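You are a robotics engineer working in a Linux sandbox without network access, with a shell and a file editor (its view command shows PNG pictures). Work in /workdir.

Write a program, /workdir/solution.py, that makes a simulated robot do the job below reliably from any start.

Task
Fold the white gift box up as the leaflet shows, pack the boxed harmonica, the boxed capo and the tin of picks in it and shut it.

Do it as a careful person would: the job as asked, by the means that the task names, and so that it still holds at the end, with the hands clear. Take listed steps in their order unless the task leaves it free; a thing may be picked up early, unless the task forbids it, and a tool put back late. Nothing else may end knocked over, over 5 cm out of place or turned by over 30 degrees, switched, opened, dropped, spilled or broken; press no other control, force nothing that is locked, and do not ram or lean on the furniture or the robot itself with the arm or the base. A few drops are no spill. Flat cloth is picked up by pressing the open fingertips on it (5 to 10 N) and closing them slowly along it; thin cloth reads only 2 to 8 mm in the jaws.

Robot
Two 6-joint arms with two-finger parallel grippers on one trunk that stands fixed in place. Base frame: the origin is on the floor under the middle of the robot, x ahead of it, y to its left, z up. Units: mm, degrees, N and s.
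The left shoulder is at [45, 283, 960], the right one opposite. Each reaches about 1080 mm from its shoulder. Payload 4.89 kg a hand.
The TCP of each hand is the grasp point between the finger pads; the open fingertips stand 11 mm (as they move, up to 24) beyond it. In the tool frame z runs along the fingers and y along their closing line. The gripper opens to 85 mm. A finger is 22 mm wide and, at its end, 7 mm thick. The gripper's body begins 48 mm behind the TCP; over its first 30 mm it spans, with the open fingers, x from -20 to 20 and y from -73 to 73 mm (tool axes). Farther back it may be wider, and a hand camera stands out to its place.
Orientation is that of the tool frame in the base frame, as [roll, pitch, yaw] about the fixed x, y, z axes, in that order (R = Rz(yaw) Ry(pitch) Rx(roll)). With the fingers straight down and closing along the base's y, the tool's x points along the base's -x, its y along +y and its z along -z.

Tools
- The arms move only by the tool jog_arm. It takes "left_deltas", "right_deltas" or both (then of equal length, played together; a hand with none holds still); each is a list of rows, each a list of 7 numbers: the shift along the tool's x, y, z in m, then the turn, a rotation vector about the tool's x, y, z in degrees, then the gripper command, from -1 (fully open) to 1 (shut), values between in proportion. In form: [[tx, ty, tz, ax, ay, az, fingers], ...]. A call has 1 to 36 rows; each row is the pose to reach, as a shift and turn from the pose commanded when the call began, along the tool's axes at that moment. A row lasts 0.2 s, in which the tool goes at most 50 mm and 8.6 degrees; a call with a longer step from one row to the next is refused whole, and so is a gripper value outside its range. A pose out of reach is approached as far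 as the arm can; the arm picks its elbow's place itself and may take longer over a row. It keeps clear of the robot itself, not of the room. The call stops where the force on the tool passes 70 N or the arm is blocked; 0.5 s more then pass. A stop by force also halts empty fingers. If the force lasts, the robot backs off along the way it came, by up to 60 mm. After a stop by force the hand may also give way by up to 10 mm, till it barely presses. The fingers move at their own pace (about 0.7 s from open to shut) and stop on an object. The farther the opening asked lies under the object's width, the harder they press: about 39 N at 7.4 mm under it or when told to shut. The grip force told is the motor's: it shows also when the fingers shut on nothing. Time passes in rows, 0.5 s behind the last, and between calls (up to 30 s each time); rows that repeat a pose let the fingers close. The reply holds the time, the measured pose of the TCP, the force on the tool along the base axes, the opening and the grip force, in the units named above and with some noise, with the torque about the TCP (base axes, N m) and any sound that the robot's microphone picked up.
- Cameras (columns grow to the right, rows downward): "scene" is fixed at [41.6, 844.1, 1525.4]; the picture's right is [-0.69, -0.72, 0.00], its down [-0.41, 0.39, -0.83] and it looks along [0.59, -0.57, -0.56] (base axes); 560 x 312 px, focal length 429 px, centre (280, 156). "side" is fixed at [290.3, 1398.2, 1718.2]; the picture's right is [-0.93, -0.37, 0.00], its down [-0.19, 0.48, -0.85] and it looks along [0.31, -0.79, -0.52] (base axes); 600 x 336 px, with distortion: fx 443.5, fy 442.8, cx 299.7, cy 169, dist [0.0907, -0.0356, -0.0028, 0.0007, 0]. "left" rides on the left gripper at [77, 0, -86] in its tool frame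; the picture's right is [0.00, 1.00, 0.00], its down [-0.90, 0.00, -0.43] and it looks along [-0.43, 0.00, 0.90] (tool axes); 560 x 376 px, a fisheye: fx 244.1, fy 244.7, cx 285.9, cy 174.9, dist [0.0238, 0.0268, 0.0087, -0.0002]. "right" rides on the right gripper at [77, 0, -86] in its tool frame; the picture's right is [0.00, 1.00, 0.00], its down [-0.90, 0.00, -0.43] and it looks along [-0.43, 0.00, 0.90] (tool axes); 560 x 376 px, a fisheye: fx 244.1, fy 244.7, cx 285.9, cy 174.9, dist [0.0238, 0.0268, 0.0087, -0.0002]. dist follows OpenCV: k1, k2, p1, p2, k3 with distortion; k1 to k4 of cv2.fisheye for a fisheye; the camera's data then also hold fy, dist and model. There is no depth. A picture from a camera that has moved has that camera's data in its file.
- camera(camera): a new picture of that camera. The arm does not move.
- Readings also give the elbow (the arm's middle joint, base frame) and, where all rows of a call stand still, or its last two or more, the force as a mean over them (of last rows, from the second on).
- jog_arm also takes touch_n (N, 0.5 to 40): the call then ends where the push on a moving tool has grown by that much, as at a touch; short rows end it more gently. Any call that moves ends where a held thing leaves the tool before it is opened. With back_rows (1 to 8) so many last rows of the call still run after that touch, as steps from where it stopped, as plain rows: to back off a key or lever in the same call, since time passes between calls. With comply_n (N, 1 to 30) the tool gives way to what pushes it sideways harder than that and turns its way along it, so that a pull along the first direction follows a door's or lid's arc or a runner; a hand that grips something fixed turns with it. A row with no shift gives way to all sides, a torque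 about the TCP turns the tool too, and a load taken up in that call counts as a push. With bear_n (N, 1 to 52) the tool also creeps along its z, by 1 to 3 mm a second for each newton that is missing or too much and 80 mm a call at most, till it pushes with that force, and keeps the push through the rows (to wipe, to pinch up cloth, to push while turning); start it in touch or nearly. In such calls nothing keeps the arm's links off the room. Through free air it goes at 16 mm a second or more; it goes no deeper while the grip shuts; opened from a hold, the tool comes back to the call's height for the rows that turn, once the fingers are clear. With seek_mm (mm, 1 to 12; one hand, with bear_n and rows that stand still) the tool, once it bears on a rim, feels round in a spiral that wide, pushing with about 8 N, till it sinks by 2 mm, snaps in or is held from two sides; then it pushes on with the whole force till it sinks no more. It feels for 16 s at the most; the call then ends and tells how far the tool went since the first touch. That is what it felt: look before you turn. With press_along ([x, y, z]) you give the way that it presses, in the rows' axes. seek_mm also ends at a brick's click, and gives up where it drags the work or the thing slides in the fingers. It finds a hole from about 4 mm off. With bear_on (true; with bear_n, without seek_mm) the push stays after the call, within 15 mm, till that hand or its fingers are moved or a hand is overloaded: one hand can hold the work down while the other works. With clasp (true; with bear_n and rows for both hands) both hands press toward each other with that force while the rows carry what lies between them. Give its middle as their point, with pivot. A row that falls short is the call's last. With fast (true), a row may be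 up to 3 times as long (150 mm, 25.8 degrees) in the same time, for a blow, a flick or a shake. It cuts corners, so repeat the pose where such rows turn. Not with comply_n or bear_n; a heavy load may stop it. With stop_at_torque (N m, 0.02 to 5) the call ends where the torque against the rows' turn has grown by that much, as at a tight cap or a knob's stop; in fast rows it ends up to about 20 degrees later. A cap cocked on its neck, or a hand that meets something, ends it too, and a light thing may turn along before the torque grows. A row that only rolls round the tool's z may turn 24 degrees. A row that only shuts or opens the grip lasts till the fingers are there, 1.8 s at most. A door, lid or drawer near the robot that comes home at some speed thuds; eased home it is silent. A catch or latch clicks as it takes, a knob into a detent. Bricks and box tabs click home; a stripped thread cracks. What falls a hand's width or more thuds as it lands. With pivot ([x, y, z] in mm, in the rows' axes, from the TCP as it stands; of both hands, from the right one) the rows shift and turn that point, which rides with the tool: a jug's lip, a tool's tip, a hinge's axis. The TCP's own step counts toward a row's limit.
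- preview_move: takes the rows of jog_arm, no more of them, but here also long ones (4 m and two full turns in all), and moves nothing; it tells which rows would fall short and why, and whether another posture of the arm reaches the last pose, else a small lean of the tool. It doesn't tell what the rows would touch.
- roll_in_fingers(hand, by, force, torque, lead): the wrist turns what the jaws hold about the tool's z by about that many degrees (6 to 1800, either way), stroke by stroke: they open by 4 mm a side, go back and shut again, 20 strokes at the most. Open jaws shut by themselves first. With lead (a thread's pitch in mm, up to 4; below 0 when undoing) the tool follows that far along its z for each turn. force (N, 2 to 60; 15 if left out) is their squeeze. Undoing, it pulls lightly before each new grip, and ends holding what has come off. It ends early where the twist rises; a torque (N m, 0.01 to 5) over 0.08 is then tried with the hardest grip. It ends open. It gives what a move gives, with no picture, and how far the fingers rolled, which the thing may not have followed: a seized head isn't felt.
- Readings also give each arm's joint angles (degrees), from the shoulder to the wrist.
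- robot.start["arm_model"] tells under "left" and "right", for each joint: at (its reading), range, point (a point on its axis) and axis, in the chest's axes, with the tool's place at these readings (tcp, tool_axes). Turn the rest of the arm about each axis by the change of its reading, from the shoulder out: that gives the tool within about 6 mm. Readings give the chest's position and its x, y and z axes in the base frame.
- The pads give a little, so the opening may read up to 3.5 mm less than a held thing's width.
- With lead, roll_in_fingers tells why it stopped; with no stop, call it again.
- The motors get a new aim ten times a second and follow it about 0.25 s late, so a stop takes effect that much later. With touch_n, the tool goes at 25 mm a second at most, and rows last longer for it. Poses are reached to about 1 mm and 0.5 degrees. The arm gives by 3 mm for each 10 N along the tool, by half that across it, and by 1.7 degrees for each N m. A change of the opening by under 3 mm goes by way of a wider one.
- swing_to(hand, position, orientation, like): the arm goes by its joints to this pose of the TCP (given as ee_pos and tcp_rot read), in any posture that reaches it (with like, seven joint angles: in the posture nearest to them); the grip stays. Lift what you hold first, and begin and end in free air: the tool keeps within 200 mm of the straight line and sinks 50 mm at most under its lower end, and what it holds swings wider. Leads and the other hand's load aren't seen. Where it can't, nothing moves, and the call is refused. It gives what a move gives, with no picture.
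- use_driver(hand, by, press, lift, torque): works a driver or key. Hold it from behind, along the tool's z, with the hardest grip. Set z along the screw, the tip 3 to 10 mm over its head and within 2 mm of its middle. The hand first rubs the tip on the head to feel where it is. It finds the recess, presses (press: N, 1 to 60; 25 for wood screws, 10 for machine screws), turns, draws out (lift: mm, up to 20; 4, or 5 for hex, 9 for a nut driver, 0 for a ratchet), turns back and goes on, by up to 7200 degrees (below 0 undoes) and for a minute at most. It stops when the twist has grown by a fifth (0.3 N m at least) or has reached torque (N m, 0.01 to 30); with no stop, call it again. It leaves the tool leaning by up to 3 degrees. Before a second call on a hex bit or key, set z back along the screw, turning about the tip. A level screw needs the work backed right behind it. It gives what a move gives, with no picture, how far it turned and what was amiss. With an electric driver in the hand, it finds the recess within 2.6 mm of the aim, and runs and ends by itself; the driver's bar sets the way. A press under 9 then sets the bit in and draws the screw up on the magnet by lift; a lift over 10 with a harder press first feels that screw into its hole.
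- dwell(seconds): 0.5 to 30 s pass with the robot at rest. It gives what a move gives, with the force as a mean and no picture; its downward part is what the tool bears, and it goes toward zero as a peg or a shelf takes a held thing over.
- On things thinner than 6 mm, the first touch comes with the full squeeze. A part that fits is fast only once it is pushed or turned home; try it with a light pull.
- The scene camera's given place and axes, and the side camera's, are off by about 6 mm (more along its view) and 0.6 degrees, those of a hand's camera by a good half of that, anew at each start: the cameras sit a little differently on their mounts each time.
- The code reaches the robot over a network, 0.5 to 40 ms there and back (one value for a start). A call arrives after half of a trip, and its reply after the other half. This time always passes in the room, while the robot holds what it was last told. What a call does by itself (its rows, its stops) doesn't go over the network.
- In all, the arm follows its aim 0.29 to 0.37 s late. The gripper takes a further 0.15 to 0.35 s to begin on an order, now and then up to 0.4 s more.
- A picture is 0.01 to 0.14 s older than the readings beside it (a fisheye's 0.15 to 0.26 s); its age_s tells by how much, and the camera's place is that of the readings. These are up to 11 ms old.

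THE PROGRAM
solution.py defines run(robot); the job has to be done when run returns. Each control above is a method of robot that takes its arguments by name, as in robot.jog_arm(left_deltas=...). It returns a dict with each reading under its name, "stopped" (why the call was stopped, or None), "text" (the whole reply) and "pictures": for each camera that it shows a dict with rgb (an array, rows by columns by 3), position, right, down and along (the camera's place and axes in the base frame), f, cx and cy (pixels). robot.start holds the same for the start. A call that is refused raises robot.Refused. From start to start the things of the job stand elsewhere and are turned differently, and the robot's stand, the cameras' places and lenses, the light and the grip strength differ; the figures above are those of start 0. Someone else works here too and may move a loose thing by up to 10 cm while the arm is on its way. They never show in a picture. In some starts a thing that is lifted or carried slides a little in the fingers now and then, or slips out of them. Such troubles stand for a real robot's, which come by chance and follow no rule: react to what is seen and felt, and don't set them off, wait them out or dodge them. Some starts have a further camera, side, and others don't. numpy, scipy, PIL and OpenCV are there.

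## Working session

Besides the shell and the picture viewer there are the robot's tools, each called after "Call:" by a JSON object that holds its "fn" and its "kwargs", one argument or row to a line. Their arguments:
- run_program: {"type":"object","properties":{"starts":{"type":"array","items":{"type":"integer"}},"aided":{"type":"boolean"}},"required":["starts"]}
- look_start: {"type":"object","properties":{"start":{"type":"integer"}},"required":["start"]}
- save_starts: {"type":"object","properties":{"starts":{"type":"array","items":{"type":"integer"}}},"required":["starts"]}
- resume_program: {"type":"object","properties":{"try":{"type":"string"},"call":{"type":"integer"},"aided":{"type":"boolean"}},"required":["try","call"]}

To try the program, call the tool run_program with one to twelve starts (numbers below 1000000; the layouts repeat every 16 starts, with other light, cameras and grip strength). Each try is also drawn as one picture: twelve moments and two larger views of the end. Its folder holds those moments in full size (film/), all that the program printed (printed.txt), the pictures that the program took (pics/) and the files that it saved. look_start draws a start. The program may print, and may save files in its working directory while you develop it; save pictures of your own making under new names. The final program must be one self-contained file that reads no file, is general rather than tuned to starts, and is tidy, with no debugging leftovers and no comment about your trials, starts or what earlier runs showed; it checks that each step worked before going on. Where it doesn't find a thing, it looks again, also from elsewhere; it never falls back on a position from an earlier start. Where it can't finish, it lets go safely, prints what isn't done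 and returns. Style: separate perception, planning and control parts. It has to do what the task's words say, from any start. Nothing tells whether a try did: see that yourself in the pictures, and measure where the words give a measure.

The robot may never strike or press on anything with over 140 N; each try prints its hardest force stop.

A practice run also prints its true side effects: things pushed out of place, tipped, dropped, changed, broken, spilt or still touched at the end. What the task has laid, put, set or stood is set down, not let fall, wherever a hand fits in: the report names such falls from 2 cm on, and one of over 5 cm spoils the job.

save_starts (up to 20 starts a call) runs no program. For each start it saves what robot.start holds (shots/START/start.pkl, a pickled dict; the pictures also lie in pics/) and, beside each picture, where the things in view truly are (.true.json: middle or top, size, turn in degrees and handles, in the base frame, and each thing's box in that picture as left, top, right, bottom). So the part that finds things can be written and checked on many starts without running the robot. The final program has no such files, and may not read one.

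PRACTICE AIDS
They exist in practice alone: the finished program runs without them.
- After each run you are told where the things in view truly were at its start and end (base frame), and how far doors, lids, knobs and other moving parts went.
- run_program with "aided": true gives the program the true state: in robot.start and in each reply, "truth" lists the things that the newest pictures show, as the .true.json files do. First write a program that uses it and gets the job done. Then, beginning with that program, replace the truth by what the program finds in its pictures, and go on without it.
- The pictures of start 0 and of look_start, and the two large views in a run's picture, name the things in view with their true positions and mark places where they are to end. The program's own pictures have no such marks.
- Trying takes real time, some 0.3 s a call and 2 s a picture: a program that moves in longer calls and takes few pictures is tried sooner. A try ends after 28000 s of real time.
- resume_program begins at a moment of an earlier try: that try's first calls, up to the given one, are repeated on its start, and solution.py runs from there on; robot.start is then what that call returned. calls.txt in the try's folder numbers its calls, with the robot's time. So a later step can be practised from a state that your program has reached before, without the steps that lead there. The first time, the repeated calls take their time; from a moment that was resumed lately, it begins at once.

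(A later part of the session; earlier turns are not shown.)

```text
truly, parts that move: white gift box left front ear turns from 90 (shut) to 0 (open) degrees: -0 at the start, -40 to 155 on the way, 89.6 at the end; white gift box wall top turns from 90 (shut) to 0 (open) degrees: -0 at the start, -0 to 80.4 on the way, 78.3 at the end; white gift box inner wall turns from 90 (shut) to 0 (open) degrees: -0 at the start, -0 to 125 on the way, 100.8 at the end; white gift box front wall turns from 90 (shut) to 0 (open) degrees: -0 at the start, -0.1 to 90.5 on the way, 89.6 at the end; white gift box left side turns from 90 (shut) to 0 (open) degrees: -0 at the start, -0 to 149.5 on the way, 89.6 at the end; white gift box right front ear turns from 90 (shut) to 0 (open) degrees: -0 at the start, -27.9 to 157.9 on the way, 89.6 at the end; white gift box left back ear turns from 90 (shut) to 0 (open) degrees: 0 at the start, -40 to 160.3 on the way, 89.5 at the end; white gift box right side turns from 90 (shut) to 0 (open) degrees: -0 at the start, -0 to 146.6 on the way, 89.6 at the end
OK 0:25s 1:86s 2:255s 3:289s 4:354s 5:403s 6:502s 7:548s 8:633s 9:738s

start 31: the program ran to its end; ended at 735 s after 285 calls; force stops 0; side effects: none; picture: runs/052_start31/film.png
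truly, at the start (base frame, mm): white gift box middle [744.0, -63.0, 741.0], turned -24.0 degrees; boxed harmonica middle [667.0, 449.0, 750.0], turned 3.0 degrees; white gift box inside top [745.0, -61.0, 743.0], turned -24.0 degrees; boxed capo middle [636.0, -407.0, 749.0], turned 30.0 degrees; tin of picks middle [624.0, 325.0, 748.0], turned -91.0 degrees; white gift box left front ear middle [600.0, -121.0, 741.0], turned to -0.0 degrees (shut 90.0, open 0.0); white gift box left lid wing middle [747.0, 182.0, 741.0], turned to 0.0 degrees (shut 90.0, open 0.0); white gift box inner wall middle [674.0, -220.0, 741.0], turned to -0.0 degrees (shut 90.0, open 0.0); white gift box wall top middle [686.0, -194.0, 741.0], turned to -0.0 degrees (shut 90.0, open 0.0); white gift box front wall middle [698.0, -166.0, 741.0], turned to -0.0 degrees (shut 90.0, open 0.0); white gift box left side middle [646.0, -19.0, 741.0], turned to -0.0 degrees (shut 90.0, open 0.0); white gift box lid flap middle [877.0, 233.0, 741.0], turned to -0.0 degrees (shut 90.0, open 0.0); white gift box lid middle [835.0, 139.0, 741.0], turned to 0.0 degrees (shut 90.0, open 0.0); white gift box left back ear middle [692.0, 84.0, 741.0], turned to 0.0 degrees (shut 90.0, open 0.0); white gift box right front ear middle [797.0, -210.0, 741.0], turned to -0.0 degrees (shut 90.0, open 0.0); yellow t-shirt middle [950.0, 544.0, 775.0], its own corners (two of the hem, then the upper outer ends) [[945.0, 463.0, 742.0], [927.0, 539.0, 741.0], [1048.0, 560.0, 741.0], [877.0, 483.0, 743.0]], the middle of its top edge [1002.0, 636.0, 742.0], 17% lying open
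truly, at the end (base frame, mm): white gift box middle [675.0, -109.0, 741.0], turned -1.0 degrees; boxed harmonica middle [649.0, -106.0, 753.0], turned -1.0 degrees; white gift box inside top [675.0, -107.0, 743.0], turned -1.0 degrees; boxed capo middle [701.0, -135.0, 752.0], turned -1.0 degrees; tin of picks middle [698.0, -62.0, 751.0], turned 178.0 degrees; white gift box wall top middle [674.0, -192.0, 795.0], turned to 82.4 degrees (shut 90.0, open 0.0); white gift box front wall middle [674.0, -195.0, 768.0], turned to 89.5 degrees (shut 90.0, open 0.0); white gift box inner wall middle [674.0, -188.0, 769.0], turned to 96.7 degrees (shut 90.0, open 0.0); white gift box lid flap middle [674.0, -184.0, 770.0], turned to 86.7 degrees (shut 90.0, open 0.0); white gift box left front ear middle [621.0, -191.0, 768.0], turned to 89.6 degrees (shut 90.0, open 0.0); white gift box right front ear middle [726.0, -193.0, 768.0], turned to 89.6 degrees (shut 90.0, open 0.0); white gift box lid middle [675.0, -102.0, 793.0], turned to 93.1 degrees (shut 90.0, open 0.0); white gift box left lid wing middle [600.0, -103.0, 773.0], turned to 95.3 degrees (shut 90.0, open 0.0); white gift box right lid wing middle [750.0, -106.0, 773.0], turned to 95.1 degrees (shut 90.0, open 0.0); white gift box left side middle [594.0, -107.0, 768.0], turned to 89.6 degrees (shut 90.0, open 0.0); white gift box right side middle [757.0, -110.0, 768.0], turned to 89.6 degrees (shut 90.0, open 0.0)
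truly, parts that move: white gift box left front ear turns from 90 (shut) to 0 (open) degrees: -0 at the start, -55.5 to 159.1 on the way, 89.6 at the end; white gift box left lid wing turns from 90 (shut) to 0 (open) degrees: 0 at the start, 0 to 168.7 on the way, 95.3 at the end; white gift box inner wall turns from 90 (shut) to 0 (open) degrees: -0 at the start, -0 to 99.5 on the way, 96.7 at the end; white gift box wall top turns from 90 (shut) to 0 (open) degrees: -0 at the start, -0 to 97.9 on the way, 82.4 at the end; white gift box front wall turns from 90 (shut) to 0 (open) degrees: -0 at the start, -0.1 to 90.5 on the way, 89.5 at the end; white gift box left side turns from 90 (shut) to 0 (open) degrees: -0 at the start, -0 to 153.7 on the way, 89.6 at the end; white gift box lid flap turns from 90 (shut) to 0 (open) degrees: -0 at the start, -0.1 to 139.2 on the way, 86.7 at the end; white gift box lid turns from 90 (shut) to 0 (open) degrees: 0 at the start, -0.5 to 93.2 on the way, 93.1 at the end
OK 0:26s 1:66s 2:236s 3:269s 4:333s 5:381s 6:478s 7:523s 8:626s 9:731s

start 26: the program ran to its end; ended at 719 s after 276 calls; force stops 0; side effects: none; picture: runs/052_start26/film.png
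truly, at the start (base frame, mm): white gift box middle [753.0, -176.0, 741.0], turned -14.0 degrees; boxed harmonica middle [745.0, 370.0, 750.0], turned 90.0 degrees; white gift box inside top [754.0, -175.0, 743.0], turned -14.0 degrees; boxed capo middle [724.0, -469.0, 749.0], turned -179.0 degrees; tin of picks middle [614.0, 300.0, 748.0], turned 21.0 degrees; white gift box left front ear middle [621.0, -259.0, 741.0], turned to -0.0 degrees (shut 90.0, open 0.0); white gift box left lid wing middle [714.0, 66.0, 741.0], turned to 0.0 degrees (shut 90.0, open 0.0); white gift box left side middle [649.0, -149.0, 741.0], turned to -0.0 degrees (shut 90.0, open 0.0); white gift box left back ear middle [676.0, -40.0, 741.0], turned to 0.0 degrees (shut 90.0, open 0.0); white gift box front wall middle [725.0, -286.0, 741.0], turned to -0.0 degrees (shut 90.0, open 0.0); white gift box wall top middle [718.0, -315.0, 741.0], turned to -0.0 degrees (shut 90.0, open 0.0); white gift box inner wall middle [711.0, -343.0, 741.0], turned to -0.0 degrees (shut 90.0, open 0.0); white gift box lid flap middle [834.0, 138.0, 741.0], turned to -0.0 degrees (shut 90.0, open 0.0); white gift box lid middle [808.0, 38.0, 741.0], turned to 0.0 degrees (shut 90.0, open 0.0); white gift box back wall middle [781.0, -66.0, 741.0], turned to -0.0 degrees (shut 90.0, open 0.0); white gift box right front ear middle [830.0, -312.0, 741.0], turned to -0.0 degrees (shut 90.0, open 0.0)
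truly, at the end (base frame, mm): white gift box middle [675.0, -110.0, 741.0], turned 0.0 degrees; boxed harmonica middle [646.0, -112.0, 753.0], turned 0.0 degrees; white gift box inside top [675.0, -109.0, 743.0], turned 0.0 degrees; tin of picks middle [694.0, -65.0, 751.0], turned -90.0 degrees; white gift box wall top middle [675.0, -194.0, 795.0], turned to 79.3 degrees (shut 90.0, open 0.0); white gift box front wall middle [675.0, -197.0, 768.0], turned to 89.6 degrees (shut 90.0, open 0.0); white gift box inner wall middle [675.0, -190.0, 770.0], turned to 99.8 degrees (shut 90.0, open 0.0); white gift box lid flap middle [675.0, -186.0, 766.0], turned to 87.2 degrees (shut 90.0, open 0.0); white gift box left front ear middle [623.0, -194.0, 768.0], turned to 89.6 degrees (shut 90.0, open 0.0); white gift box right front ear middle [728.0, -193.0, 768.0], turned to 89.6 degrees (shut 90.0, open 0.0); white gift box lid middle [675.0, -105.0, 791.0], turned to 92.9 degrees (shut 90.0, open 0.0); white gift box left lid wing middle [599.0, -108.0, 771.0], turned to 94.5 degrees (shut 90.0, open 0.0); white gift box right lid wing middle [750.0, -107.0, 771.0], turned to 95.4 degrees (shut 90.0, open 0.0); white gift box left side middle [593.0, -111.0, 768.0], turned to 89.5 degrees (shut 90.0, open 0.0); white gift box right side middle [757.0, -110.0, 768.0], turned to 89.5 degrees (shut 90.0, open 0.0); white gift box back wall middle [674.0, -23.0, 768.0], turned to 89.3 degrees (shut 90.0, open 0.0)
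truly, parts that move: white gift box left front ear turns from 90 (shut) to 0 (open) degrees: -0 at the start, -39.5 to 160.9 on the way, 89.6 at the end; white gift box left lid wing turns from 90 (shut) to 0 (open) degrees: 0 at the start, 0 to 166.6 on the way, 94.5 at the end; white gift box left side turns from 90 (shut) to 0 (open) degrees: -0 at the start, -0 to 149.4 on the way, 89.5 at the end; white gift box left back ear turns from 90 (shut) to 0 (open) degrees: 0 at the start, -39.4 to 157.1 on the way, 89.6 at the end; white gift box front wall turns from 90 (shut) to 0 (open) degrees: -0 at the start, -0.1 to 90.5 on the way, 89.6 at the end; white gift box wall top turns from 90 (shut) to 0 (open) degrees: -0 at the start, -0 to 81.3 on the way, 79.3 at the end; white gift box inner wall turns from 90 (shut) to 0 (open) degrees: -0 at the start, -0 to 124.5 on the way, 99.8 at the end; white gift box lid flap turns from 90 (shut) to 0 (open) degrees: -0 at the start, -0 to 136.8 on the way, 87.2 at the end
OK 0:25s 1:65s 2:237s 3:270s 4:335s 5:382s 6:481s 7:524s 8:612s 9:716s

start 18: the program ran to its end; ended at 732 s after 302 calls; force stops 0; side effects: none; picture: runs/052_start18/film.png
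truly, at the start (base frame, mm): white gift box middle [757.0, -132.0, 741.0], turned 5.0 degrees; boxed harmonica middle [740.0, 423.0, 750.0], turned -166.0 degrees; white gift box inside top [756.0, -130.0, 743.0], turned 5.0 degrees; boxed capo middle [777.0, -374.0, 749.0], turned 135.0 degrees; tin of picks middle [921.0, 388.0, 748.0], turned 145.0 degrees; white gift box left front ear middle [659.0, -254.0, 741.0], turned to -0.0 degrees (shut 90.0, open 0.0); white gift box left side middle [649.0, -142.0, 741.0], turned to 0.0 degrees (shut 90.0, open 0.0); white gift box front wall middle [767.0, -245.0, 741.0], turned to -0.0 degrees (shut 90.0, open 0.0); white gift box wall top middle [770.0, -274.0, 741.0], turned to -0.0 degrees (shut 90.0, open 0.0); white gift box inner wall middle [773.0, -304.0, 741.0], turned to -0.0 degrees (shut 90.0, open 0.0); white gift box left back ear middle [639.0, -30.0, 741.0], turned to 0.0 degrees (shut 90.0, open 0.0); white gift box left lid wing middle [639.0, 83.0, 741.0], turned to 0.0 degrees (shut 90.0, open 0.0); white gift box back wall middle [746.0, -19.0, 741.0], turned to -0.0 degrees (shut 90.0, open 0.0); white gift box right front ear middle [875.0, -234.0, 741.0], turned to -0.0 degrees (shut 90.0, open 0.0); white gift box right side middle [864.0, -122.0, 741.0], turned to -0.0 degrees (shut 90.0, open 0.0); white gift box lid flap middle [727.0, 192.0, 741.0], turned to -0.0 degrees (shut 90.0, open 0.0)
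truly, at the end (base frame, mm): white gift box middle [727.0, -78.0, 741.0], turned -1.0 degrees; boxed harmonica middle [699.0, -79.0, 753.0], turned 178.0 degrees; white gift box inside top [727.0, -76.0, 743.0], turned -1.0 degrees; boxed capo middle [752.0, -108.0, 752.0], turned 178.0 degrees; tin of picks middle [745.0, -36.0, 751.0], turned 179.0 degrees; white gift box wall top middle [725.0, -161.0, 795.0], turned to 78.5 degrees (shut 90.0, open 0.0); white gift box front wall middle [725.0, -165.0, 768.0], turned to 89.6 degrees (shut 90.0, open 0.0); white gift box inner wall middle [725.0, -157.0, 770.0], turned to 100.6 degrees (shut 90.0, open 0.0); white gift box lid flap middle [725.0, -153.0, 768.0], turned to 86.0 degrees (shut 90.0, open 0.0); white gift box left front ear middle [672.0, -160.0, 768.0], turned to 89.6 degrees (shut 90.0, open 0.0); white gift box right front ear middle [777.0, -162.0, 768.0], turned to 89.6 degrees (shut 90.0, open 0.0); white gift box lid middle [727.0, -71.0, 792.0], turned to 93.8 degrees (shut 90.0, open 0.0); white gift box left lid wing middle [652.0, -72.0, 772.0], turned to 95.2 degrees (shut 90.0, open 0.0); white gift box right lid wing middle [803.0, -75.0, 772.0], turned to 93.1 degrees (shut 90.0, open 0.0); white gift box left side middle [645.0, -76.0, 768.0], turned to 89.6 degrees (shut 90.0, open 0.0); white gift box right side middle [808.0, -80.0, 768.0], turned to 89.6 degrees (shut 90.0, open 0.0)
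truly, parts that move: white gift box left front ear turns from 90 (shut) to 0 (open) degrees: -0 at the start, -41 to 158.1 on the way, 89.6 at the end; white gift box left side turns from 90 (shut) to 0 (open) degrees: 0 at the start, 0 to 149.8 on the way, 89.6 at the end; white gift box front wall turns from 90 (shut) to 0 (open) degrees: -0 at the start, -0.1 to 90.5 on the way, 89.6 at the end; white gift box wall top turns from 90 (shut) to 0 (open) degrees: -0 at the start, -0 to 81 on the way, 78.5 at the end; white gift box inner wall turns from 90 (shut) to 0 (open) degrees: -0 at the start, -0 to 122.2 on the way, 100.6 at the end; white gift box left back ear turns from 90 (shut) to 0 (open) degrees: 0 at the start, -40.9 to 155.6 on the way, 89.5 at the end; white gift box left lid wing turns from 90 (shut) to 0 (open) degrees: 0 at the start, 0 to 168.5 on the way, 95.2 at the end; white gift box back wall turns from 90 (shut) to 0 (open) degrees: -0 at the start, -0.2 to 90.5 on the way, 87.7 at the end
OK 0:25s 1:80s 2:248s 3:280s 4:344s 5:391s 6:485s 7:527s 8:627s 9:729s

start 19: the program ran to its end; ended at 739 s after 293 calls; force stops 0; side effects: none; picture: runs/052_start19/film.png
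truly, at the start (base frame, mm): white gift box middle [755.0, -102.0, 741.0], turned 2.0 degrees; boxed harmonica middle [786.0, 318.0, 750.0], turned -90.0 degrees; white gift box inside top [755.0, -100.0, 743.0], turned 2.0 degrees; boxed capo middle [643.0, -340.0, 749.0], turned 12.0 degrees; tin of picks middle [680.0, 300.0, 748.0], turned 13.0 degrees; white gift box left lid wing middle [651.0, 120.0, 741.0], turned to 0.0 degrees (shut 90.0, open 0.0); white gift box lid flap middle [746.0, 223.0, 741.0], turned to -0.0 degrees (shut 90.0, open 0.0); white gift box inner wall middle [760.0, -274.0, 741.0], turned to -0.0 degrees (shut 90.0, open 0.0); white gift box lid middle [749.0, 119.0, 741.0], turned to 0.0 degrees (shut 90.0, open 0.0); white gift box wall top middle [759.0, -245.0, 741.0], turned to -0.0 degrees (shut 90.0, open 0.0); white gift box left back ear middle [644.0, 8.0, 741.0], turned to 0.0 degrees (shut 90.0, open 0.0); white gift box left front ear middle [650.0, -217.0, 741.0], turned to -0.0 degrees (shut 90.0, open 0.0); white gift box front wall middle [758.0, -215.0, 741.0], turned to -0.0 degrees (shut 90.0, open 0.0); white gift box back wall middle [752.0, 11.0, 741.0], turned to -0.0 degrees (shut 90.0, open 0.0); white gift box right front ear middle [866.0, -211.0, 741.0], turned to -0.0 degrees (shut 90.0, open 0.0); white gift box right lid wing middle [846.0, 125.0, 741.0], turned to 0.0 degrees (shut 90.0, open 0.0)
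truly, at the end (base frame, mm): white gift box middle [678.0, -56.0, 741.0], turned 0.0 degrees; boxed harmonica middle [650.0, -56.0, 753.0], turned 179.0 degrees; white gift box inside top [678.0, -55.0, 743.0], turned 0.0 degrees; boxed capo middle [703.0, -85.0, 752.0], turned 0.0 degrees; tin of picks middle [697.0, -13.0, 751.0], turned -90.0 degrees; white gift box wall top middle [678.0, -140.0, 795.0], turned to 78.2 degrees (shut 90.0, open 0.0); white gift box front wall middle [678.0, -143.0, 768.0], turned to 89.6 degrees (shut 90.0, open 0.0); white gift box inner wall middle [678.0, -136.0, 770.0], turned to 100.8 degrees (shut 90.0, open 0.0); white gift box right front ear middle [730.0, -140.0, 768.0], turned to 89.6 degrees (shut 90.0, open 0.0); white gift box left front ear middle [625.0, -139.0, 768.0], turned to 89.6 degrees (shut 90.0, open 0.0); white gift box lid flap middle [678.0, -132.0, 766.0], turned to 85.8 degrees (shut 90.0, open 0.0); white gift box lid middle [678.0, -50.0, 791.0], turned to 94.1 degrees (shut 90.0, open 0.0); white gift box right lid wing middle [754.0, -52.0, 770.0], turned to 92.7 degrees (shut 90.0, open 0.0); white gift box left lid wing middle [602.0, -52.0, 770.0], turned to 92.9 degrees (shut 90.0, open 0.0); white gift box right side middle [760.0, -56.0, 768.0], turned to 89.6 degrees (shut 90.0, open 0.0); white gift box left side middle [596.0, -56.0, 768.0], turned to 89.6 degrees (shut 90.0, open 0.0)
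truly, parts that move: white gift box left lid wing turns from 90 (shut) to 0 (open) degrees: 0 at the start, 0 to 164.4 on the way, 92.9 at the end; white gift box lid flap turns from 90 (shut) to 0 (open) degrees: -0 at the start, -0 to 137.4 on the way, 85.8 at the end; white gift box inner wall turns from 90 (shut) to 0 (open) degrees: -0 at the start, -0 to 126.3 on the way, 100.8 at the end; white gift box lid turns from 90 (shut) to 0 (open) degrees: 0 at the start, -0.7 to 94.1 on the way, 94.1 at the end; white gift box wall top turns from 90 (shut) to 0 (open) degrees: -0 at the start, -0 to 80.7 on the way, 78.2 at the end; white gift box left back ear turns from 90 (shut) to 0 (open) degrees: 0 at the start, -39.5 to 158.6 on the way, 89.5 at the end; white gift box left front ear turns from 90 (shut) to 0 (open) degrees: -0 at the start, -39.5 to 157.9 on the way, 89.6 at the end; white gift box front wall turns from 90 (shut) to 0 (open) degrees: -0 at the start, -0.1 to 90.5 on the way, 89.6 at the end
OK 0:25s 1:98s 2:266s 3:299s 4:362s 5:409s 6:505s 7:549s 8:634s 9:735s

start 20: the program ran to its end; ended at 237 s after 94 calls; force stops 0; side effects: none; picture: runs/052_start20/film.png
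truly, at the start (base frame, mm): white gift box middle [801.0, -156.0, 741.0], turned -7.0 degrees; boxed harmonica middle [715.0, 382.0, 750.0], turned 169.0 degrees; white gift box inside top [801.0, -154.0, 743.0], turned -7.0 degrees; boxed capo middle [801.0, -462.0, 749.0], turned 113.0 degrees; tin of picks middle [926.0, 396.0, 748.0], turned 33.0 degrees; white gift box left front ear middle [680.0, -255.0, 741.0], turned to -0.0 degrees (shut 90.0, open 0.0); white gift box left side middle [693.0, -143.0, 741.0], turned to -0.0 degrees (shut 90.0, open 0.0); white gift box lid flap middle [839.0, 166.0, 741.0], turned to -0.0 degrees (shut 90.0, open 0.0); white gift box left lid wing middle [730.0, 79.0, 741.0], turned to 0.0 degrees (shut 90.0, open 0.0); white gift box front wall middle [787.0, -269.0, 741.0], turned to -0.0 degrees (shut 90.0, open 0.0); white gift box left back ear middle [707.0, -32.0, 741.0], turned to 0.0 degrees (shut 90.0, open 0.0); white gift box wall top middle [784.0, -298.0, 741.0], turned to -0.0 degrees (shut 90.0, open 0.0); white gift box inner wall middle [781.0, -327.0, 741.0], turned to -0.0 degrees (shut 90.0, open 0.0); white gift box lid middle [827.0, 64.0, 741.0], turned to 0.0 degrees (shut 90.0, open 0.0); white gift box back wall middle [814.0, -44.0, 741.0], turned to -0.0 degrees (shut 90.0, open 0.0); white gift box right lid wing middle [924.0, 56.0, 741.0], turned to 0.0 degrees (shut 90.0, open 0.0)
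truly, at the end (base frame, mm): white gift box middle [771.0, -80.0, 741.0], turned 0.0 degrees; boxed harmonica middle [715.0, 382.0, 750.0], turned 169.0 degrees; white gift box inside top [771.0, -79.0, 743.0], turned 0.0 degrees; boxed capo middle [801.0, -462.0, 749.0], turned 113.0 degrees; tin of picks middle [926.0, 396.0, 748.0], turned 33.0 degrees; white gift box left front ear middle [675.0, -189.0, 768.0], turned to -29.1 degrees (shut 90.0, open 0.0); white gift box lid flap middle [772.0, 244.0, 742.0], turned to 0.0 degrees (shut 90.0, open 0.0); white gift box inner wall middle [770.0, -253.0, 742.0], turned to -0.0 degrees (shut 90.0, open 0.0); white gift box wall top middle [770.0, -223.0, 742.0], turned to 0.0 degrees (shut 90.0, open 0.0); white gift box front wall middle [770.0, -194.0, 742.0], turned to 0.1 degrees (shut 90.0, open 0.0); white gift box left lid wing middle [674.0, 145.0, 742.0], turned to 0.0 degrees (shut 90.0, open 0.0); white gift box left side middle [690.0, -80.0, 768.0], turned to 91.5 degrees (shut 90.0, open 0.0); white gift box lid middle [771.0, 141.0, 742.0], turned to -0.1 degrees (shut 90.0, open 0.0); white gift box right front ear middle [878.0, -193.0, 742.0], turned to 0.0 degrees (shut 90.0, open 0.0); white gift box right lid wing middle [869.0, 144.0, 742.0], turned to -0.0 degrees (shut 90.0, open 0.0); white gift box left back ear middle [676.0, 29.0, 768.0], turned to -29.0 degrees (shut 90.0, open 0.0)
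truly, parts that move: white gift box left front ear turns from 90 (shut) to 0 (open) degrees: -0 at the start, -53.4 to -0 on the way, -29.1 at the end; white gift box left side turns from 90 (shut) to 0 (open) degrees: -0 at the start, -0 to 153.1 on the way, 91.5 at the end; white gift box lid flap turns from 90 (shut) to 0 (open) degrees: -0 at the start, -0 to -0 on the way, 0 at the end; white gift box left lid wing turns from 90 (shut) to 0 (open) degrees: 0 at the start, 0 to 0 on the way, 0 at the end; white gift box front wall turns from 90 (shut) to 0 (open) degrees: -0 at the start, -0 to 0.1 on the way, 0.1 at the end; white gift box left back ear turns from 90 (shut) to 0 (open) degrees: 0 at the start, -53.3 to 0.1 on the way, -29 at the end; white gift box wall top turns from 90 (shut) to 0 (open) degrees: -0 at the start, -0 to -0 on the way, 0 at the end; white gift box inner wall turns from 90 (shut) to 0 (open) degrees: -0 at the start, -0 to -0 on the way, -0 at the end
FAILED after 0:27s 1:101s | Unfinished('the far side does not stay up')

start 22: the program ran to its end; ended at 732 s after 280 calls; force stops 0; side effects: none; picture: runs/052_start22/film.png
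truly, at the start (base frame, mm): white gift box middle [758.0, -11.0, 741.0], turned -9.0 degrees; boxed harmonica middle [866.0, 397.0, 750.0], turned -177.0 degrees; white gift box inside top [758.0, -9.0, 743.0], turned -9.0 degrees; boxed capo middle [812.0, -314.0, 749.0], turned -139.0 degrees; tin of picks middle [770.0, 479.0, 748.0], turned -150.0 degrees; white gift box left front ear middle [635.0, -106.0, 741.0], turned to -0.0 degrees (shut 90.0, open 0.0); white gift box left side middle [651.0, 6.0, 741.0], turned to -0.0 degrees (shut 90.0, open 0.0); white gift box front wall middle [741.0, -123.0, 741.0], turned to -0.0 degrees (shut 90.0, open 0.0); white gift box wall top middle [737.0, -152.0, 741.0], turned to -0.0 degrees (shut 90.0, open 0.0); white gift box inner wall middle [732.0, -181.0, 741.0], turned to -0.0 degrees (shut 90.0, open 0.0); white gift box left lid wing middle [695.0, 226.0, 741.0], turned to 0.0 degrees (shut 90.0, open 0.0); white gift box lid flap middle [807.0, 310.0, 741.0], turned to -0.0 degrees (shut 90.0, open 0.0); white gift box lid middle [791.0, 208.0, 741.0], turned to 0.0 degrees (shut 90.0, open 0.0); white gift box left back ear middle [668.0, 117.0, 741.0], turned to 0.0 degrees (shut 90.0, open 0.0); white gift box right front ear middle [848.0, -138.0, 741.0], turned to -0.0 degrees (shut 90.0, open 0.0); white gift box back wall middle [775.0, 101.0, 741.0], turned to -0.0 degrees (shut 90.0, open 0.0)
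truly, at the end (base frame, mm): white gift box middle [675.0, -48.0, 741.0], turned -1.0 degrees; boxed harmonica middle [648.0, -46.0, 753.0], turned 179.0 degrees; white gift box inside top [675.0, -46.0, 743.0], turned -1.0 degrees; boxed capo middle [701.0, -76.0, 752.0], turned 179.0 degrees; tin of picks middle [696.0, -4.0, 751.0], turned 90.0 degrees; white gift box wall top middle [674.0, -131.0, 795.0], turned to 77.2 degrees (shut 90.0, open 0.0); white gift box front wall middle [674.0, -135.0, 768.0], turned to 89.6 degrees (shut 90.0, open 0.0); white gift box inner wall middle [675.0, -128.0, 770.0], turned to 101.8 degrees (shut 90.0, open 0.0); white gift box lid flap middle [675.0, -124.0, 769.0], turned to 87.3 degrees (shut 90.0, open 0.0); white gift box right front ear middle [727.0, -132.0, 768.0], turned to 89.6 degrees (shut 90.0, open 0.0); white gift box left front ear middle [622.0, -131.0, 768.0], turned to 89.6 degrees (shut 90.0, open 0.0); white gift box lid middle [675.0, -42.0, 793.0], turned to 92.7 degrees (shut 90.0, open 0.0); white gift box back wall middle [676.0, 39.0, 768.0], turned to 88.6 degrees (shut 90.0, open 0.0); white gift box right lid wing middle [752.0, -45.0, 772.0], turned to 90.8 degrees (shut 90.0, open 0.0); white gift box left lid wing middle [599.0, -44.0, 772.0], turned to 92.1 degrees (shut 90.0, open 0.0); white gift box right side middle [757.0, -49.0, 768.0], turned to 89.4 degrees (shut 90.0, open 0.0)
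truly, parts that move: white gift box left front ear turns from 90 (shut) to 0 (open) degrees: -0 at the start, -27.9 to 155.4 on the way, 89.6 at the end; white gift box left side turns from 90 (shut) to 0 (open) degrees: -0 at the start, -0 to 146.2 on the way, 89.4 at the end; white gift box front wall turns from 90 (shut) to 0 (open) degrees: -0 at the start, -0.1 to 90.7 on the way, 89.6 at the end; white gift box wall top turns from 90 (shut) to 0 (open) degrees: -0 at the start, -0 to 80.6 on the way, 77.2 at the end; white gift box inner wall turns from 90 (shut) to 0 (open) degrees: -0 at the start, -0 to 123.8 on the way, 101.8 at the end; white gift box left lid wing turns from 90 (shut) to 0 (open) degrees: 0 at the start, 0 to 163 on the way, 92.1 at the end; white gift box lid flap turns from 90 (shut) to 0 (open) degrees: -0 at the start, -0 to 133.4 on the way, 87.3 at the end; white gift box lid turns from 90 (shut) to 0 (open) degrees: 0 at the start, -0.6 to 92.8 on the way, 92.7 at the end
OK 0:26s 1:77s 2:246s 3:279s 4:351s 5:398s 6:495s 7:538s 8:625s 9:729s

start 23: the program ran to its end; ended at 715 s after 272 calls; force stops 0; side effects: none; picture: runs/052_start23/film.png
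truly, at the start (base frame, mm): white gift box middle [749.0, -28.0, 741.0], turned -1.0 degrees; boxed harmonica middle [735.0, 454.0, 750.0], turned 16.0 degrees; white gift box inside top [749.0, -26.0, 743.0], turned -1.0 degrees; boxed capo middle [690.0, -362.0, 749.0], turned -20.0 degrees; tin of picks middle [602.0, 396.0, 748.0], turned -149.0 degrees; white gift box lid flap middle [756.0, 297.0, 741.0], turned to -0.0 degrees (shut 90.0, open 0.0); white gift box left front ear middle [639.0, -138.0, 741.0], turned to -0.0 degrees (shut 90.0, open 0.0); white gift box inner wall middle [746.0, -200.0, 741.0], turned to -0.0 degrees (shut 90.0, open 0.0); white gift box wall top middle [746.0, -171.0, 741.0], turned to -0.0 degrees (shut 90.0, open 0.0); white gift box front wall middle [747.0, -141.0, 741.0], turned to -0.0 degrees (shut 90.0, open 0.0); white gift box left lid wing middle [656.0, 199.0, 741.0], turned to 0.0 degrees (shut 90.0, open 0.0); white gift box lid middle [754.0, 193.0, 741.0], turned to 0.0 degrees (shut 90.0, open 0.0); white gift box left side middle [641.0, -26.0, 741.0], turned to -0.0 degrees (shut 90.0, open 0.0); white gift box right lid wing middle [852.0, 195.0, 741.0], turned to 0.0 degrees (shut 90.0, open 0.0); white gift box right front ear middle [855.0, -143.0, 741.0], turned to -0.0 degrees (shut 90.0, open 0.0); white gift box back wall middle [752.0, 85.0, 741.0], turned to -0.0 degrees (shut 90.0, open 0.0)
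truly, at the end (base frame, mm): white gift box middle [675.0, -79.0, 741.0], turned 0.0 degrees; boxed harmonica middle [646.0, -80.0, 753.0], turned -2.0 degrees; white gift box inside top [675.0, -77.0, 743.0], turned 0.0 degrees; boxed capo middle [699.0, -108.0, 752.0], turned -1.0 degrees; tin of picks middle [692.0, -34.0, 751.0], turned 90.0 degrees; white gift box wall top middle [674.0, -163.0, 795.0], turned to 78.8 degrees (shut 90.0, open 0.0); white gift box front wall middle [674.0, -166.0, 768.0], turned to 89.6 degrees (shut 90.0, open 0.0); white gift box inner wall middle [674.0, -159.0, 770.0], turned to 100.3 degrees (shut 90.0, open 0.0); white gift box lid flap middle [674.0, -154.0, 768.0], turned to 85.8 degrees (shut 90.0, open 0.0); white gift box left front ear middle [622.0, -162.0, 768.0], turned to 89.6 degrees (shut 90.0, open 0.0); white gift box right front ear middle [727.0, -163.0, 768.0], turned to 89.6 degrees (shut 90.0, open 0.0); white gift box lid middle [675.0, -72.0, 792.0], turned to 94.0 degrees (shut 90.0, open 0.0); white gift box left lid wing middle [599.0, -74.0, 771.0], turned to 92.3 degrees (shut 90.0, open 0.0); white gift box right lid wing middle [751.0, -75.0, 771.0], turned to 93.4 degrees (shut 90.0, open 0.0); white gift box left side middle [593.0, -79.0, 768.0], turned to 89.6 degrees (shut 90.0, open 0.0); white gift box right side middle [756.0, -80.0, 768.0], turned to 89.6 degrees (shut 90.0, open 0.0)
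truly, parts that move: white gift box lid flap turns from 90 (shut) to 0 (open) degrees: -0 at the start, -0 to 136.9 on the way, 85.8 at the end; white gift box left front ear turns from 90 (shut) to 0 (open) degrees: -0 at the start, -32.9 to 156.1 on the way, 89.6 at the end; white gift box inner wall turns from 90 (shut) to 0 (open) degrees: -0 at the start, -0 to 124.3 on the way, 100.3 at the end; white gift box wall top turns from 90 (shut) to 0 (open) degrees: -0 at the start, -0 to 80.9 on the way, 78.8 at the end; white gift box front wall turns from 90 (shut) to 0 (open) degrees: -0 at the start, -0.1 to 90.5 on the way, 89.6 at the end; white gift box left lid wing turns from 90 (shut) to 0 (open) degrees: 0 at the start, 0 to 163.6 on the way, 92.3 at the end; white gift box lid turns from 90 (shut) to 0 (open) degrees: 0 at the start, -0.7 to 94 on the way, 94 at the end; white gift box left side turns from 90 (shut) to 0 (open) degrees: -0 at the start, -0 to 147.9 on the way, 89.6 at the end
OK 0:25s 1:63s 2:231s 3:264s 4:333s 5:381s 6:478s 7:520s 8:607s 9:711s

start 24: the program ran to its end; ended at 738 s after 288 calls; force stops 0; side effects: none; picture: runs/052_start24/film.png
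truly, at the start (base frame, mm): white gift box middle [799.0, -13.0, 741.0], turned 12.0 degrees; boxed harmonica middle [806.0, 431.0, 750.0], turned -96.0 degrees; white gift box inside top [799.0, -11.0, 743.0], turned 12.0 degrees; boxed capo middle [717.0, -306.0, 749.0], turned -84.0 degrees; tin of picks middle [668.0, 430.0, 748.0], turned -38.0 degrees; white gift box left front ear middle [716.0, -145.0, 741.0], turned to -0.0 degrees (shut 90.0, open 0.0); white gift box left side middle [693.0, -35.0, 741.0], turned to -0.0 degrees (shut 90.0, open 0.0); white gift box front wall middle [822.0, -124.0, 741.0], turned to -0.0 degrees (shut 90.0, open 0.0); white gift box wall top middle [828.0, -153.0, 741.0], turned to -0.0 degrees (shut 90.0, open 0.0); white gift box inner wall middle [834.0, -182.0, 741.0], turned to -0.0 degrees (shut 90.0, open 0.0); white gift box left back ear middle [670.0, 75.0, 741.0], turned to 0.0 degrees (shut 90.0, open 0.0); white gift box left lid wing middle [657.0, 187.0, 741.0], turned to 0.0 degrees (shut 90.0, open 0.0); white gift box back wall middle [776.0, 98.0, 741.0], turned to -0.0 degrees (shut 90.0, open 0.0); white gift box right front ear middle [928.0, -101.0, 741.0], turned to -0.0 degrees (shut 90.0, open 0.0); white gift box lid flap middle [732.0, 305.0, 741.0], turned to -0.0 degrees (shut 90.0, open 0.0); white gift box right side middle [905.0, 9.0, 741.0], turned to -0.0 degrees (shut 90.0, open 0.0)
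truly, at the end (base frame, mm): white gift box middle [727.0, -75.0, 741.0], turned 0.0 degrees; boxed harmonica middle [698.0, -75.0, 753.0], turned 179.0 degrees; white gift box inside top [727.0, -73.0, 743.0], turned 0.0 degrees; boxed capo middle [752.0, -102.0, 752.0], turned 0.0 degrees; tin of picks middle [748.0, -30.0, 751.0], turned 0.0 degrees; white gift box wall top middle [726.0, -159.0, 795.0], turned to 78.7 degrees (shut 90.0, open 0.0); white gift box front wall middle [726.0, -162.0, 768.0], turned to 89.6 degrees (shut 90.0, open 0.0); white gift box inner wall middle [726.0, -155.0, 770.0], turned to 100.3 degrees (shut 90.0, open 0.0); white gift box left front ear middle [674.0, -158.0, 768.0], turned to 89.6 degrees (shut 90.0, open 0.0); white gift box lid flap middle [726.0, -151.0, 766.0], turned to 86.2 degrees (shut 90.0, open 0.0); white gift box right front ear middle [779.0, -159.0, 768.0], turned to 89.6 degrees (shut 90.0, open 0.0); white gift box lid middle [727.0, -69.0, 791.0], turned to 93.8 degrees (shut 90.0, open 0.0); white gift box left lid wing middle [651.0, -71.0, 771.0], turned to 93.7 degrees (shut 90.0, open 0.0); white gift box left side middle [645.0, -75.0, 768.0], turned to 89.6 degrees (shut 90.0, open 0.0); white gift box right lid wing middle [803.0, -72.0, 771.0], turned to 94.0 degrees (shut 90.0, open 0.0); white gift box right side middle [809.0, -76.0, 768.0], turned to 89.6 degrees (shut 90.0, open 0.0)
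truly, parts that move: white gift box left front ear turns from 90 (shut) to 0 (open) degrees: -0 at the start, -40.5 to 155.6 on the way, 89.6 at the end; white gift box left side turns from 90 (shut) to 0 (open) degrees: -0 at the start, -0 to 149.7 on the way, 89.6 at the end; white gift box front wall turns from 90 (shut) to 0 (open) degrees: -0 at the start, -0.1 to 90.5 on the way, 89.6 at the end; white gift box wall top turns from 90 (shut) to 0 (open) degrees: -0 at the start, -0 to 80.7 on the way, 78.7 at the end; white gift box inner wall turns from 90 (shut) to 0 (open) degrees: -0 at the start, -0 to 125.2 on the way, 100.3 at the end; white gift box left back ear turns from 90 (shut) to 0 (open) degrees: 0 at the start, -40.4 to 155.1 on the way, 89.5 at the end; white gift box left lid wing turns from 90 (shut) to 0 (open) degrees: 0 at the start, 0 to 165.9 on the way, 93.7 at the end; white gift box back wall turns from 90 (shut) to 0 (open) degrees: -0 at the start, -0.2 to 90.5 on the way, 88.5 at the end
OK 0:25s 1:88s 2:256s 3:290s 4:356s 5:404s 6:501s 7:544s 8:632s 9:734s

start 25: the program ran to its end; ended at 749 s after 288 calls; force stops 0; side effects: none; picture: runs/052_start25/film.png
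truly, at the start (base frame, mm): white gift box middle [833.0, -132.0, 741.0], turned 30.0 degrees; boxed harmonica middle [859.0, 341.0, 750.0], turned -8.0 degrees; white gift box inside top [832.0, -130.0, 743.0], turned 30.0 degrees; boxed capo middle [858.0, -412.0, 749.0], turned 130.0 degrees; tin of picks middle [937.0, 338.0, 748.0], turned -2.0 degrees; white gift box left side middle [739.0, -186.0, 741.0], turned to -0.0 degrees (shut 90.0, open 0.0); white gift box left back ear middle [683.0, -88.0, 741.0], turned to 0.0 degrees (shut 90.0, open 0.0); white gift box left front ear middle [795.0, -283.0, 741.0], turned to -0.0 degrees (shut 90.0, open 0.0); white gift box back wall middle [776.0, -34.0, 741.0], turned to -0.0 degrees (shut 90.0, open 0.0); white gift box front wall middle [889.0, -230.0, 741.0], turned to -0.0 degrees (shut 90.0, open 0.0); white gift box left lid wing middle [636.0, 14.0, 741.0], turned to 0.0 degrees (shut 90.0, open 0.0); white gift box wall top middle [904.0, -256.0, 741.0], turned to -0.0 degrees (shut 90.0, open 0.0); white gift box inner wall middle [919.0, -282.0, 741.0], turned to -0.0 degrees (shut 90.0, open 0.0); white gift box lid middle [723.0, 60.0, 741.0], turned to -0.0 degrees (shut 90.0, open 0.0); white gift box right side middle [927.0, -78.0, 741.0], turned to -0.0 degrees (shut 90.0, open 0.0); white gift box right back ear middle [870.0, 20.0, 741.0], turned to 0.0 degrees (shut 90.0, open 0.0)
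truly, at the end (base frame, mm): white gift box middle [777.0, -78.0, 741.0], turned -1.0 degrees; boxed harmonica middle [748.0, -75.0, 753.0], turned -5.0 degrees; white gift box inside top [777.0, -76.0, 743.0], turned -1.0 degrees; boxed capo middle [799.0, -108.0, 752.0], turned 179.0 degrees; tin of picks middle [797.0, -30.0, 751.0], turned -91.0 degrees; white gift box wall top middle [775.0, -162.0, 795.0], turned to 78.9 degrees (shut 90.0, open 0.0); white gift box left front ear middle [722.0, -160.0, 768.0], turned to 89.6 degrees (shut 90.0, open 0.0); white gift box front wall middle [775.0, -165.0, 768.0], turned to 89.6 degrees (shut 90.0, open 0.0); white gift box inner wall middle [775.0, -158.0, 770.0], turned to 100.2 degrees (shut 90.0, open 0.0); white gift box lid flap middle [775.0, -153.0, 770.0], turned to 86.6 degrees (shut 90.0, open 0.0); white gift box right front ear middle [827.0, -163.0, 768.0], turned to 89.6 degrees (shut 90.0, open 0.0); white gift box lid middle [777.0, -71.0, 793.0], turned to 93.2 degrees (shut 90.0, open 0.0); white gift box left lid wing middle [701.0, -72.0, 773.0], turned to 93.6 degrees (shut 90.0, open 0.0); white gift box left side middle [695.0, -76.0, 768.0], turned to 89.5 degrees (shut 90.0, open 0.0); white gift box right lid wing middle [853.0, -76.0, 773.0], turned to 91.8 degrees (shut 90.0, open 0.0); white gift box right side middle [858.0, -80.0, 768.0], turned to 89.5 degrees (shut 90.0, open 0.0)
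truly, parts that move: white gift box left side turns from 90 (shut) to 0 (open) degrees: -0 at the start, -0 to 148.3 on the way, 89.5 at the end; white gift box left back ear turns from 90 (shut) to 0 (open) degrees: 0 at the start, -34.8 to 159 on the way, 89.5 at the end; white gift box left front ear turns from 90 (shut) to 0 (open) degrees: -0 at the start, -34.8 to 158.5 on the way, 89.6 at the end; white gift box back wall turns from 90 (shut) to 0 (open) degrees: -0 at the start, -0.2 to 90.5 on the way, 87.7 at the end; white gift box front wall turns from 90 (shut) to 0 (open) degrees: -0 at the start, -0.1 to 90.5 on the way, 89.6 at the end; white gift box left lid wing turns from 90 (shut) to 0 (open) degrees: 0 at the start, -0.4 to 165.6 on the way, 93.6 at the end; white gift box wall top turns from 90 (shut) to 0 (open) degrees: -0 at the start, -0.1 to 81 on the way, 78.9 at the end; white gift box inner wall turns from 90 (shut) to 0 (open) degrees: -0 at the start, -0 to 124.6 on the way, 100.2 at the end
OK 0:27s 1:78s 2:246s 3:280s 4:347s 5:394s 6:489s 7:553s 8:640s 9:745s
```

```bash
cd /workdir; awk '/== 1/,0' runs/052_start20/log.txt | cut -c1-140 | sed -e 's/ stopped in row.*TOUCH/ TOUCH/' | tail -62
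```

```text
  #41 65.2 r [  -0.9 -208.5   22.3] F[ 0.6 -0.5  0. ] w0
  #42 66.7 r [   0.2 -208.8    3. ] F[-3.1 -0.8 10.9] w0
  #43 70.7 r [   1.2 -130.6    3. ] F[-0.7 -7.5 11.5] w0
  #44 74.0 l [  0.1 203.7 179.7] F[-0.4  0.7 -0.1] w85 | r [ -0.4 -56.8 179.4] F[ 0.1 -1.   0.2] w85
RISE #46 (808.1 -83.2 -6.4) err(0.1 -1.2 -0.4) 479/0.92 
  #47 77.7 l [138.  237.   21.2] F[-0.6 -0.1 -0.4] w0 | r [149.7 -55.2  23.8] F[ 0.2 -0.1  0.3] w0
  #48 78.9 l [137.8 237.4   4.7] F[-2.1 -0.1  8.4] w0 | r [149.2 -55.1   3.7] F[-2.6 -0.3  7.7] w0
  #49 83.0 l [ 68.  248.1   4.9] F[ 6.  -1.4  7.9] w0 | r [111.6 -42.6   3.9] F[ 3.8 -2.5  7.2] w0
  #50 86.2 l [ -0.2 203.2 180.5] F[-0.9  0.3 -0.5] w85 | r [ -0.6 -55.5 179.9] F[ 0.5  0.5 -0.3] w85
RISE #52 (767.3 -80.5 -0.2) err(0.3 -0.5 -0.2) 467/0.89 
  #53 88.3 r [  -1.2 -158.2  159.3] F[-0.1 -0.6 -0.2] w85
  #54 91.0 l [ 0.3 30.  28.4] F[ 0.2 -0.7 -0.8] w0
  #55 92.9 l [ 0.4 30.1 12.3] F[0.2 0.  1.3] w0 TOUCH
  #56 94.0 l [ 0.4 30.2 12.3] F[ 0.4 -0.8  0.4] w0 TOUCH
  #57 98.0 l [ 0.6 30.2 11.7] F[-11.5   2.4  39.2] w0
  #58 100.8 r [ -2.2 -58.3 159.5] F[ 0.1  0.3 -0.1] w85
LOOK #59 (768.2 -80.9 -0.4) err(0.2 -0.9 -0.4) 199/0.92 
== 2 the sides
  #60 105.2 r [-150.1    0.4  -15.8] F[0.9 1.  0.2] w0
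  #61 110.2 r [-59.4   1.1  24.9] F[-15.7  -2.2  15.1] w0
  #64 173.7 r [-111.7    1.2   33.2] F[ 0.4 -1.1 -0.5] w0
  #65 177.4 r [ -1.4 -59.  159. ] F[ 0.1 -0.3  0.1] w86
LOOK #66 (771.6 -81.2 -0.2) err(0.6 -1.2 -0.2) 232/0.85 nbe=-17/-29 nfe=-17/-29 ns=91/92
  #67 181.5 r [147.3   2.4  10.6] F[0.6 0.  0.1] w0
  #68 182.8 r [148.    2.9   5.6] F[ 1.2  0.  -0.2] w0 TOUCH
  #69 183.8 r [147.2   2.7   5.4] F[ 0.4 -0.4  0.6] w0 TOUCH
  #70 187.7 r [  0.5 -60.5 160.7] F[-0.3 -0.3 -0.1] w85
LOOK #71 (771.0 -82.0 -0.3) err(-0.0 -2.0 -0.3) 191/0.69 fbe=-17/0 ffe=-15/0 fs=10/0 nbe=-17/-29 nfe=-18/-29 ns=92/92
  #72 191.9 r [147.7  -0.3  12.2] F[-0.   0.5 -0.4] w0
  #73 193.3 r [148.5  -0.1   5.4] F[-0.2 -0.1 -0.4] w0 TOUCH
  #74 194.3 r [148.9  -0.5   5.4] F[-0.6  0.2  0.9] w0 TOUCH
  #75 198.2 r [  0.4 -58.7 159.2] F[-0.4 -0.3  0.2] w85
LOOK #76 (770.9 -81.9 -0.3) err(-0.1 -1.9 -0.3) 198/0.71 fbe=-17/0 ffe=-15/0 fs=10/0 nbe=-17/-29 nfe=-18/-29 ns=92/92
  #77 202.4 r [148.4   0.4  11.7] F[ 0.2 -0.9 -0.1] w0
  #78 203.7 r [148.3   0.7   5.5] F[-0.5 -0.1  0.1] w0 TOUCH
  #79 204.8 r [148.6   1.2   5.5] F[-0.2 -0.1  0.2] w0 TOUCH
  #80 208.6 r [ -0.6 -61.1 160.1] F[-0.2 -0.2 -0. ] w85
LOOK #81 (771.3 -82.0 -0.3) err(-0.7 -2.0 -0.3) 194/0.70 fbe=-17/0 ffe=-15/0 fs=11/0 nbe=-17/-29 nfe=-18/-29 ns=92/92
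  #82 212.8 r [148.5  -0.7  12.2] F[0.8 0.  0.3] w0
  #83 214.2 r [148.7  -0.8   5.5] F[ 0.1 -0.1  0. ] w0 TOUCH
  #84 215.2 r [148.7  -0.2   5.3] F[ 0.5 -0.3 -0.6] w0 TOUCH
  #85 219.0 r [ -0.8 -60.8 159.3] F[-0.1 -0.1  0.3] w85
LOOK #86 (771.6 -81.7 -0.3) err(-0.4 -0.7 -0.3) 199/0.72 fbe=-17/0 ffe=-15/0 fs=10/0 nbe=-17/-29 nfe=-18/-29 ns=92/92
  #87 223.2 r [148.9   0.1  12.5] F[0.2 0.6 0.1] w0
  #88 224.6 r [148.8   0.3   5.5] F[ 0.5 -0.6  0.4] w0 TOUCH
  #89 225.7 r [148.1  -0.4   5.5] F[ 0.8 -0.2  0.4] w0 TOUCH
  #90 229.5 r [  0.1 -60.3 159.1] F[ 0.  -0.4  0.1] w85
LOOK #91 (771.7 -82.0 -0.3) err(-0.3 -1.0 -0.3) 188/0.69 fbe=-17/0 ffe=-15/0 fs=10/0 nbe=-17/-29 nfe=-19/-29 ns=92/92
Traceback (most recent call last):
  File "solution.py", line 1759, in run
    _say('== %d %s'%(i,name)); step(B); done.append('%d:%.0fs'%(i,S.t))
                               ~~~~^^^
  File "solution.py", line 1269, in fold_sides
    fold_panel(bench, "right", paired("side", side), top=156, seconds=60, enough=86, push=16)
    ~~~~~~~~~~^^^^^^^^^^^^^^^^^^^^^^^^^^^^^^^^^^^^^^^^^^^^^^^^^^^^^^^^^^^^^^^^^^^^^^^^^^^^^^^
  File "solution.py", line 1264, in fold_panel
    raise Unfinished(f"the {name} does not stay up")
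<run_path>.Unfinished: the far side does not stay up

  #92 231.1 l [-1.2 30.6 32.6] F[-0.2  0.1  0.8] w0
  #93 234.7 l [-54.3 341.5 284. ] F[-0.4  0.5  0.2] w0
  #94 237.5 r [ -50.2 -177.7  283.6] F[-0.5  0.7 -0.6] w85
```

```bash
cd /workdir && for s in 16 25; do echo "## $s"; awk '/== 7/,/== 8/' runs/052_start$s/log.txt | cut -c1-130 | sed -e 's/ stopped in row.*TOUCH/ TOUCH/'; done
```

```text
## 16
== 7 the back wall
  #194 513.2 r [  1.4 168.8  27.5] F[-0.8 -0.4 -0.4] w0
  #195 516.2 r [ -0.7 -25.   28. ] F[0.3 0.5 0.5] w0
  #196 518.3 r [  0.1 -24.2   8.1] F[1.3 0.5 1. ] w0 TOUCH
  #197 522.3 r [ -0.1 -24.4   7.6] F[-6.8 -0.7 22.7] w0
  #198 526.0 l [  0.4 322.7  79.1] F[-0.8 -0.1  0.1] w36
  #199 527.2 l [  0.8 306.7  18. ] F[-0.2  0.9  0.3] w36
  #200 529.1 l [  0.3 307.6  18.8] F[-0.3  2.1 -0. ] w3
  #201 532.8 l [ -0.8 188.3 205.8] F[ 2.7  0.1 -1. ] w3
  #202 534.9 l [ -0.2 291.4  92.8] F[2.4 2.6 0.3] w3
  #203 537.4 l [ -0.4 291.7  92.9] F[ 0.6 -0.1 -0. ] w36
  #204 538.5 l [ -0.  294.2 146.4] F[-0.5  0.2  0. ] w36
  #205 542.7 l [ -0.2 357.1  38.7] F[ 0.6  0.6 -0.2] w0
  #206 546.2 l [ -2.   88.8 182.2] F[0.5 0.1 0.4] w0
  #207 550.0 l [ -3.  354.4  38. ] F[-0.   0.3 -0.1] w0
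  #208 556.4 l [  3.  331.4 196.3] F[-0.2  0.1  0. ] w85
LOOK #209 (775.8 -77.7 -1.3) err(-0.2 -0.7 -0.3) 245/0.66 bw=20/23 f=75/66 fbe=86/86 ffe=90/90 fs=89/89 fw=96/90 iw=100/100 nbe=87
  #210 564.0 l [ -1.6 357.7  38.2] F[-0.5 -0.6  0.5] w0
  #211 567.5 l [ -0.9  87.3 180.8] F[ 0.4 -0.1 -0. ] w0
  #212 570.3 l [ -2.7 358.   38.8] F[-0.1 -0.3  0. ] w0
  #213 576.8 l [ -0.9 330.5 193.7] F[ 0.2 -0.4  0.6] w85
LOOK #214 (775.8 -77.6 -1.6) err(-1.2 -0.6 -0.6) 272/0.81 bw=32/33 f=74/66 fbe=87/86 ffe=90/90 fs=89/89 fw=97/90 iw=100/100 nbe=88
== 8 packing
## 25
== 7 the back wall
  #183 490.6 r [  2.8 172.2  24.4] F[-0.7  0.2  0.4] w0
  #184 493.7 r [ -1.1 -25.6  29.8] F[0.3 0.  0.3] w0
  #185 495.8 r [ -1.4 -25.5   5.6] F[-0.   0.8 -0.1] w0 TOUCH
  #186 499.9 r [ -1.2 -25.2   5. ] F[-6.6 -0.5 23.2] w0
  #187 503.3 l [  0.5 326.3  76.9] F[-0.2  0.3 -0.4] w36
  #188 504.5 l [  1.4 308.6  17.7] F[ 0.  -0.1  0.7] w36
  #189 506.3 l [  0.9 309.   18.1] F[-0.4  1.2  0.4] w3
  #190 510.0 l [ -0.1 189.1 205.7] F[ 2.5 -0.9 -2.6] w3
  #191 512.0 l [  3.4 292.3  91.7] F[-1.1  2.8  0.6] w3
  #192 514.5 l [  3.5 292.2  91.9] F[0.5 0.  0.1] w36
  #193 515.5 l [ -2.4 296.9 143.4] F[ 0.8 -0.1  0.1] w36
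  #194 519.5 l [ -2.8 355.5  40. ] F[0.4 0.  0.6] w0
  #195 523.0 l [ -3.9  92.4 182.5] F[0.  0.  0.2] w0
  #196 526.6 l [  2.2 350.4  40.6] F[ 0.2  1.  -0.8] w0
  #197 533.1 l [ -1.5 332.9 192.1] F[-0.3  0.1 -0.1] w85
LOOK #198 (776.0 -75.4 -0.8) err(-0.0 0.6 0.2) 315/0.66 bw=22/25 f=73/65 fbe=85/85 ffe=90/90 fs=89/89 fw=91/90 iw=100/100 nbe=86/8
  #199 539.6 l [  0.  357.8  41. ] F[0.4 0.3 0.1] w0
  #200 543.2 l [ -0.6  85.  185.5] F[0.1 0.1 0. ] w0
  #201 546.1 l [  2.7 357.8  33.5] F[-0.3  0.7 -0.6] w0
  #202 552.7 l [ -1.3 332.5 197.1] F[ 0.3  0.1 -0.2] w85
LOOK #203 (776.5 -75.3 -0.9) err(-0.5 0.7 0.1) 323/0.68 bw=31/32 f=71/65 fbe=87/85 ffe=90/90 fs=89/89 fw=91/90 iw=100/100 nbe=86/8
== 8 packing
```

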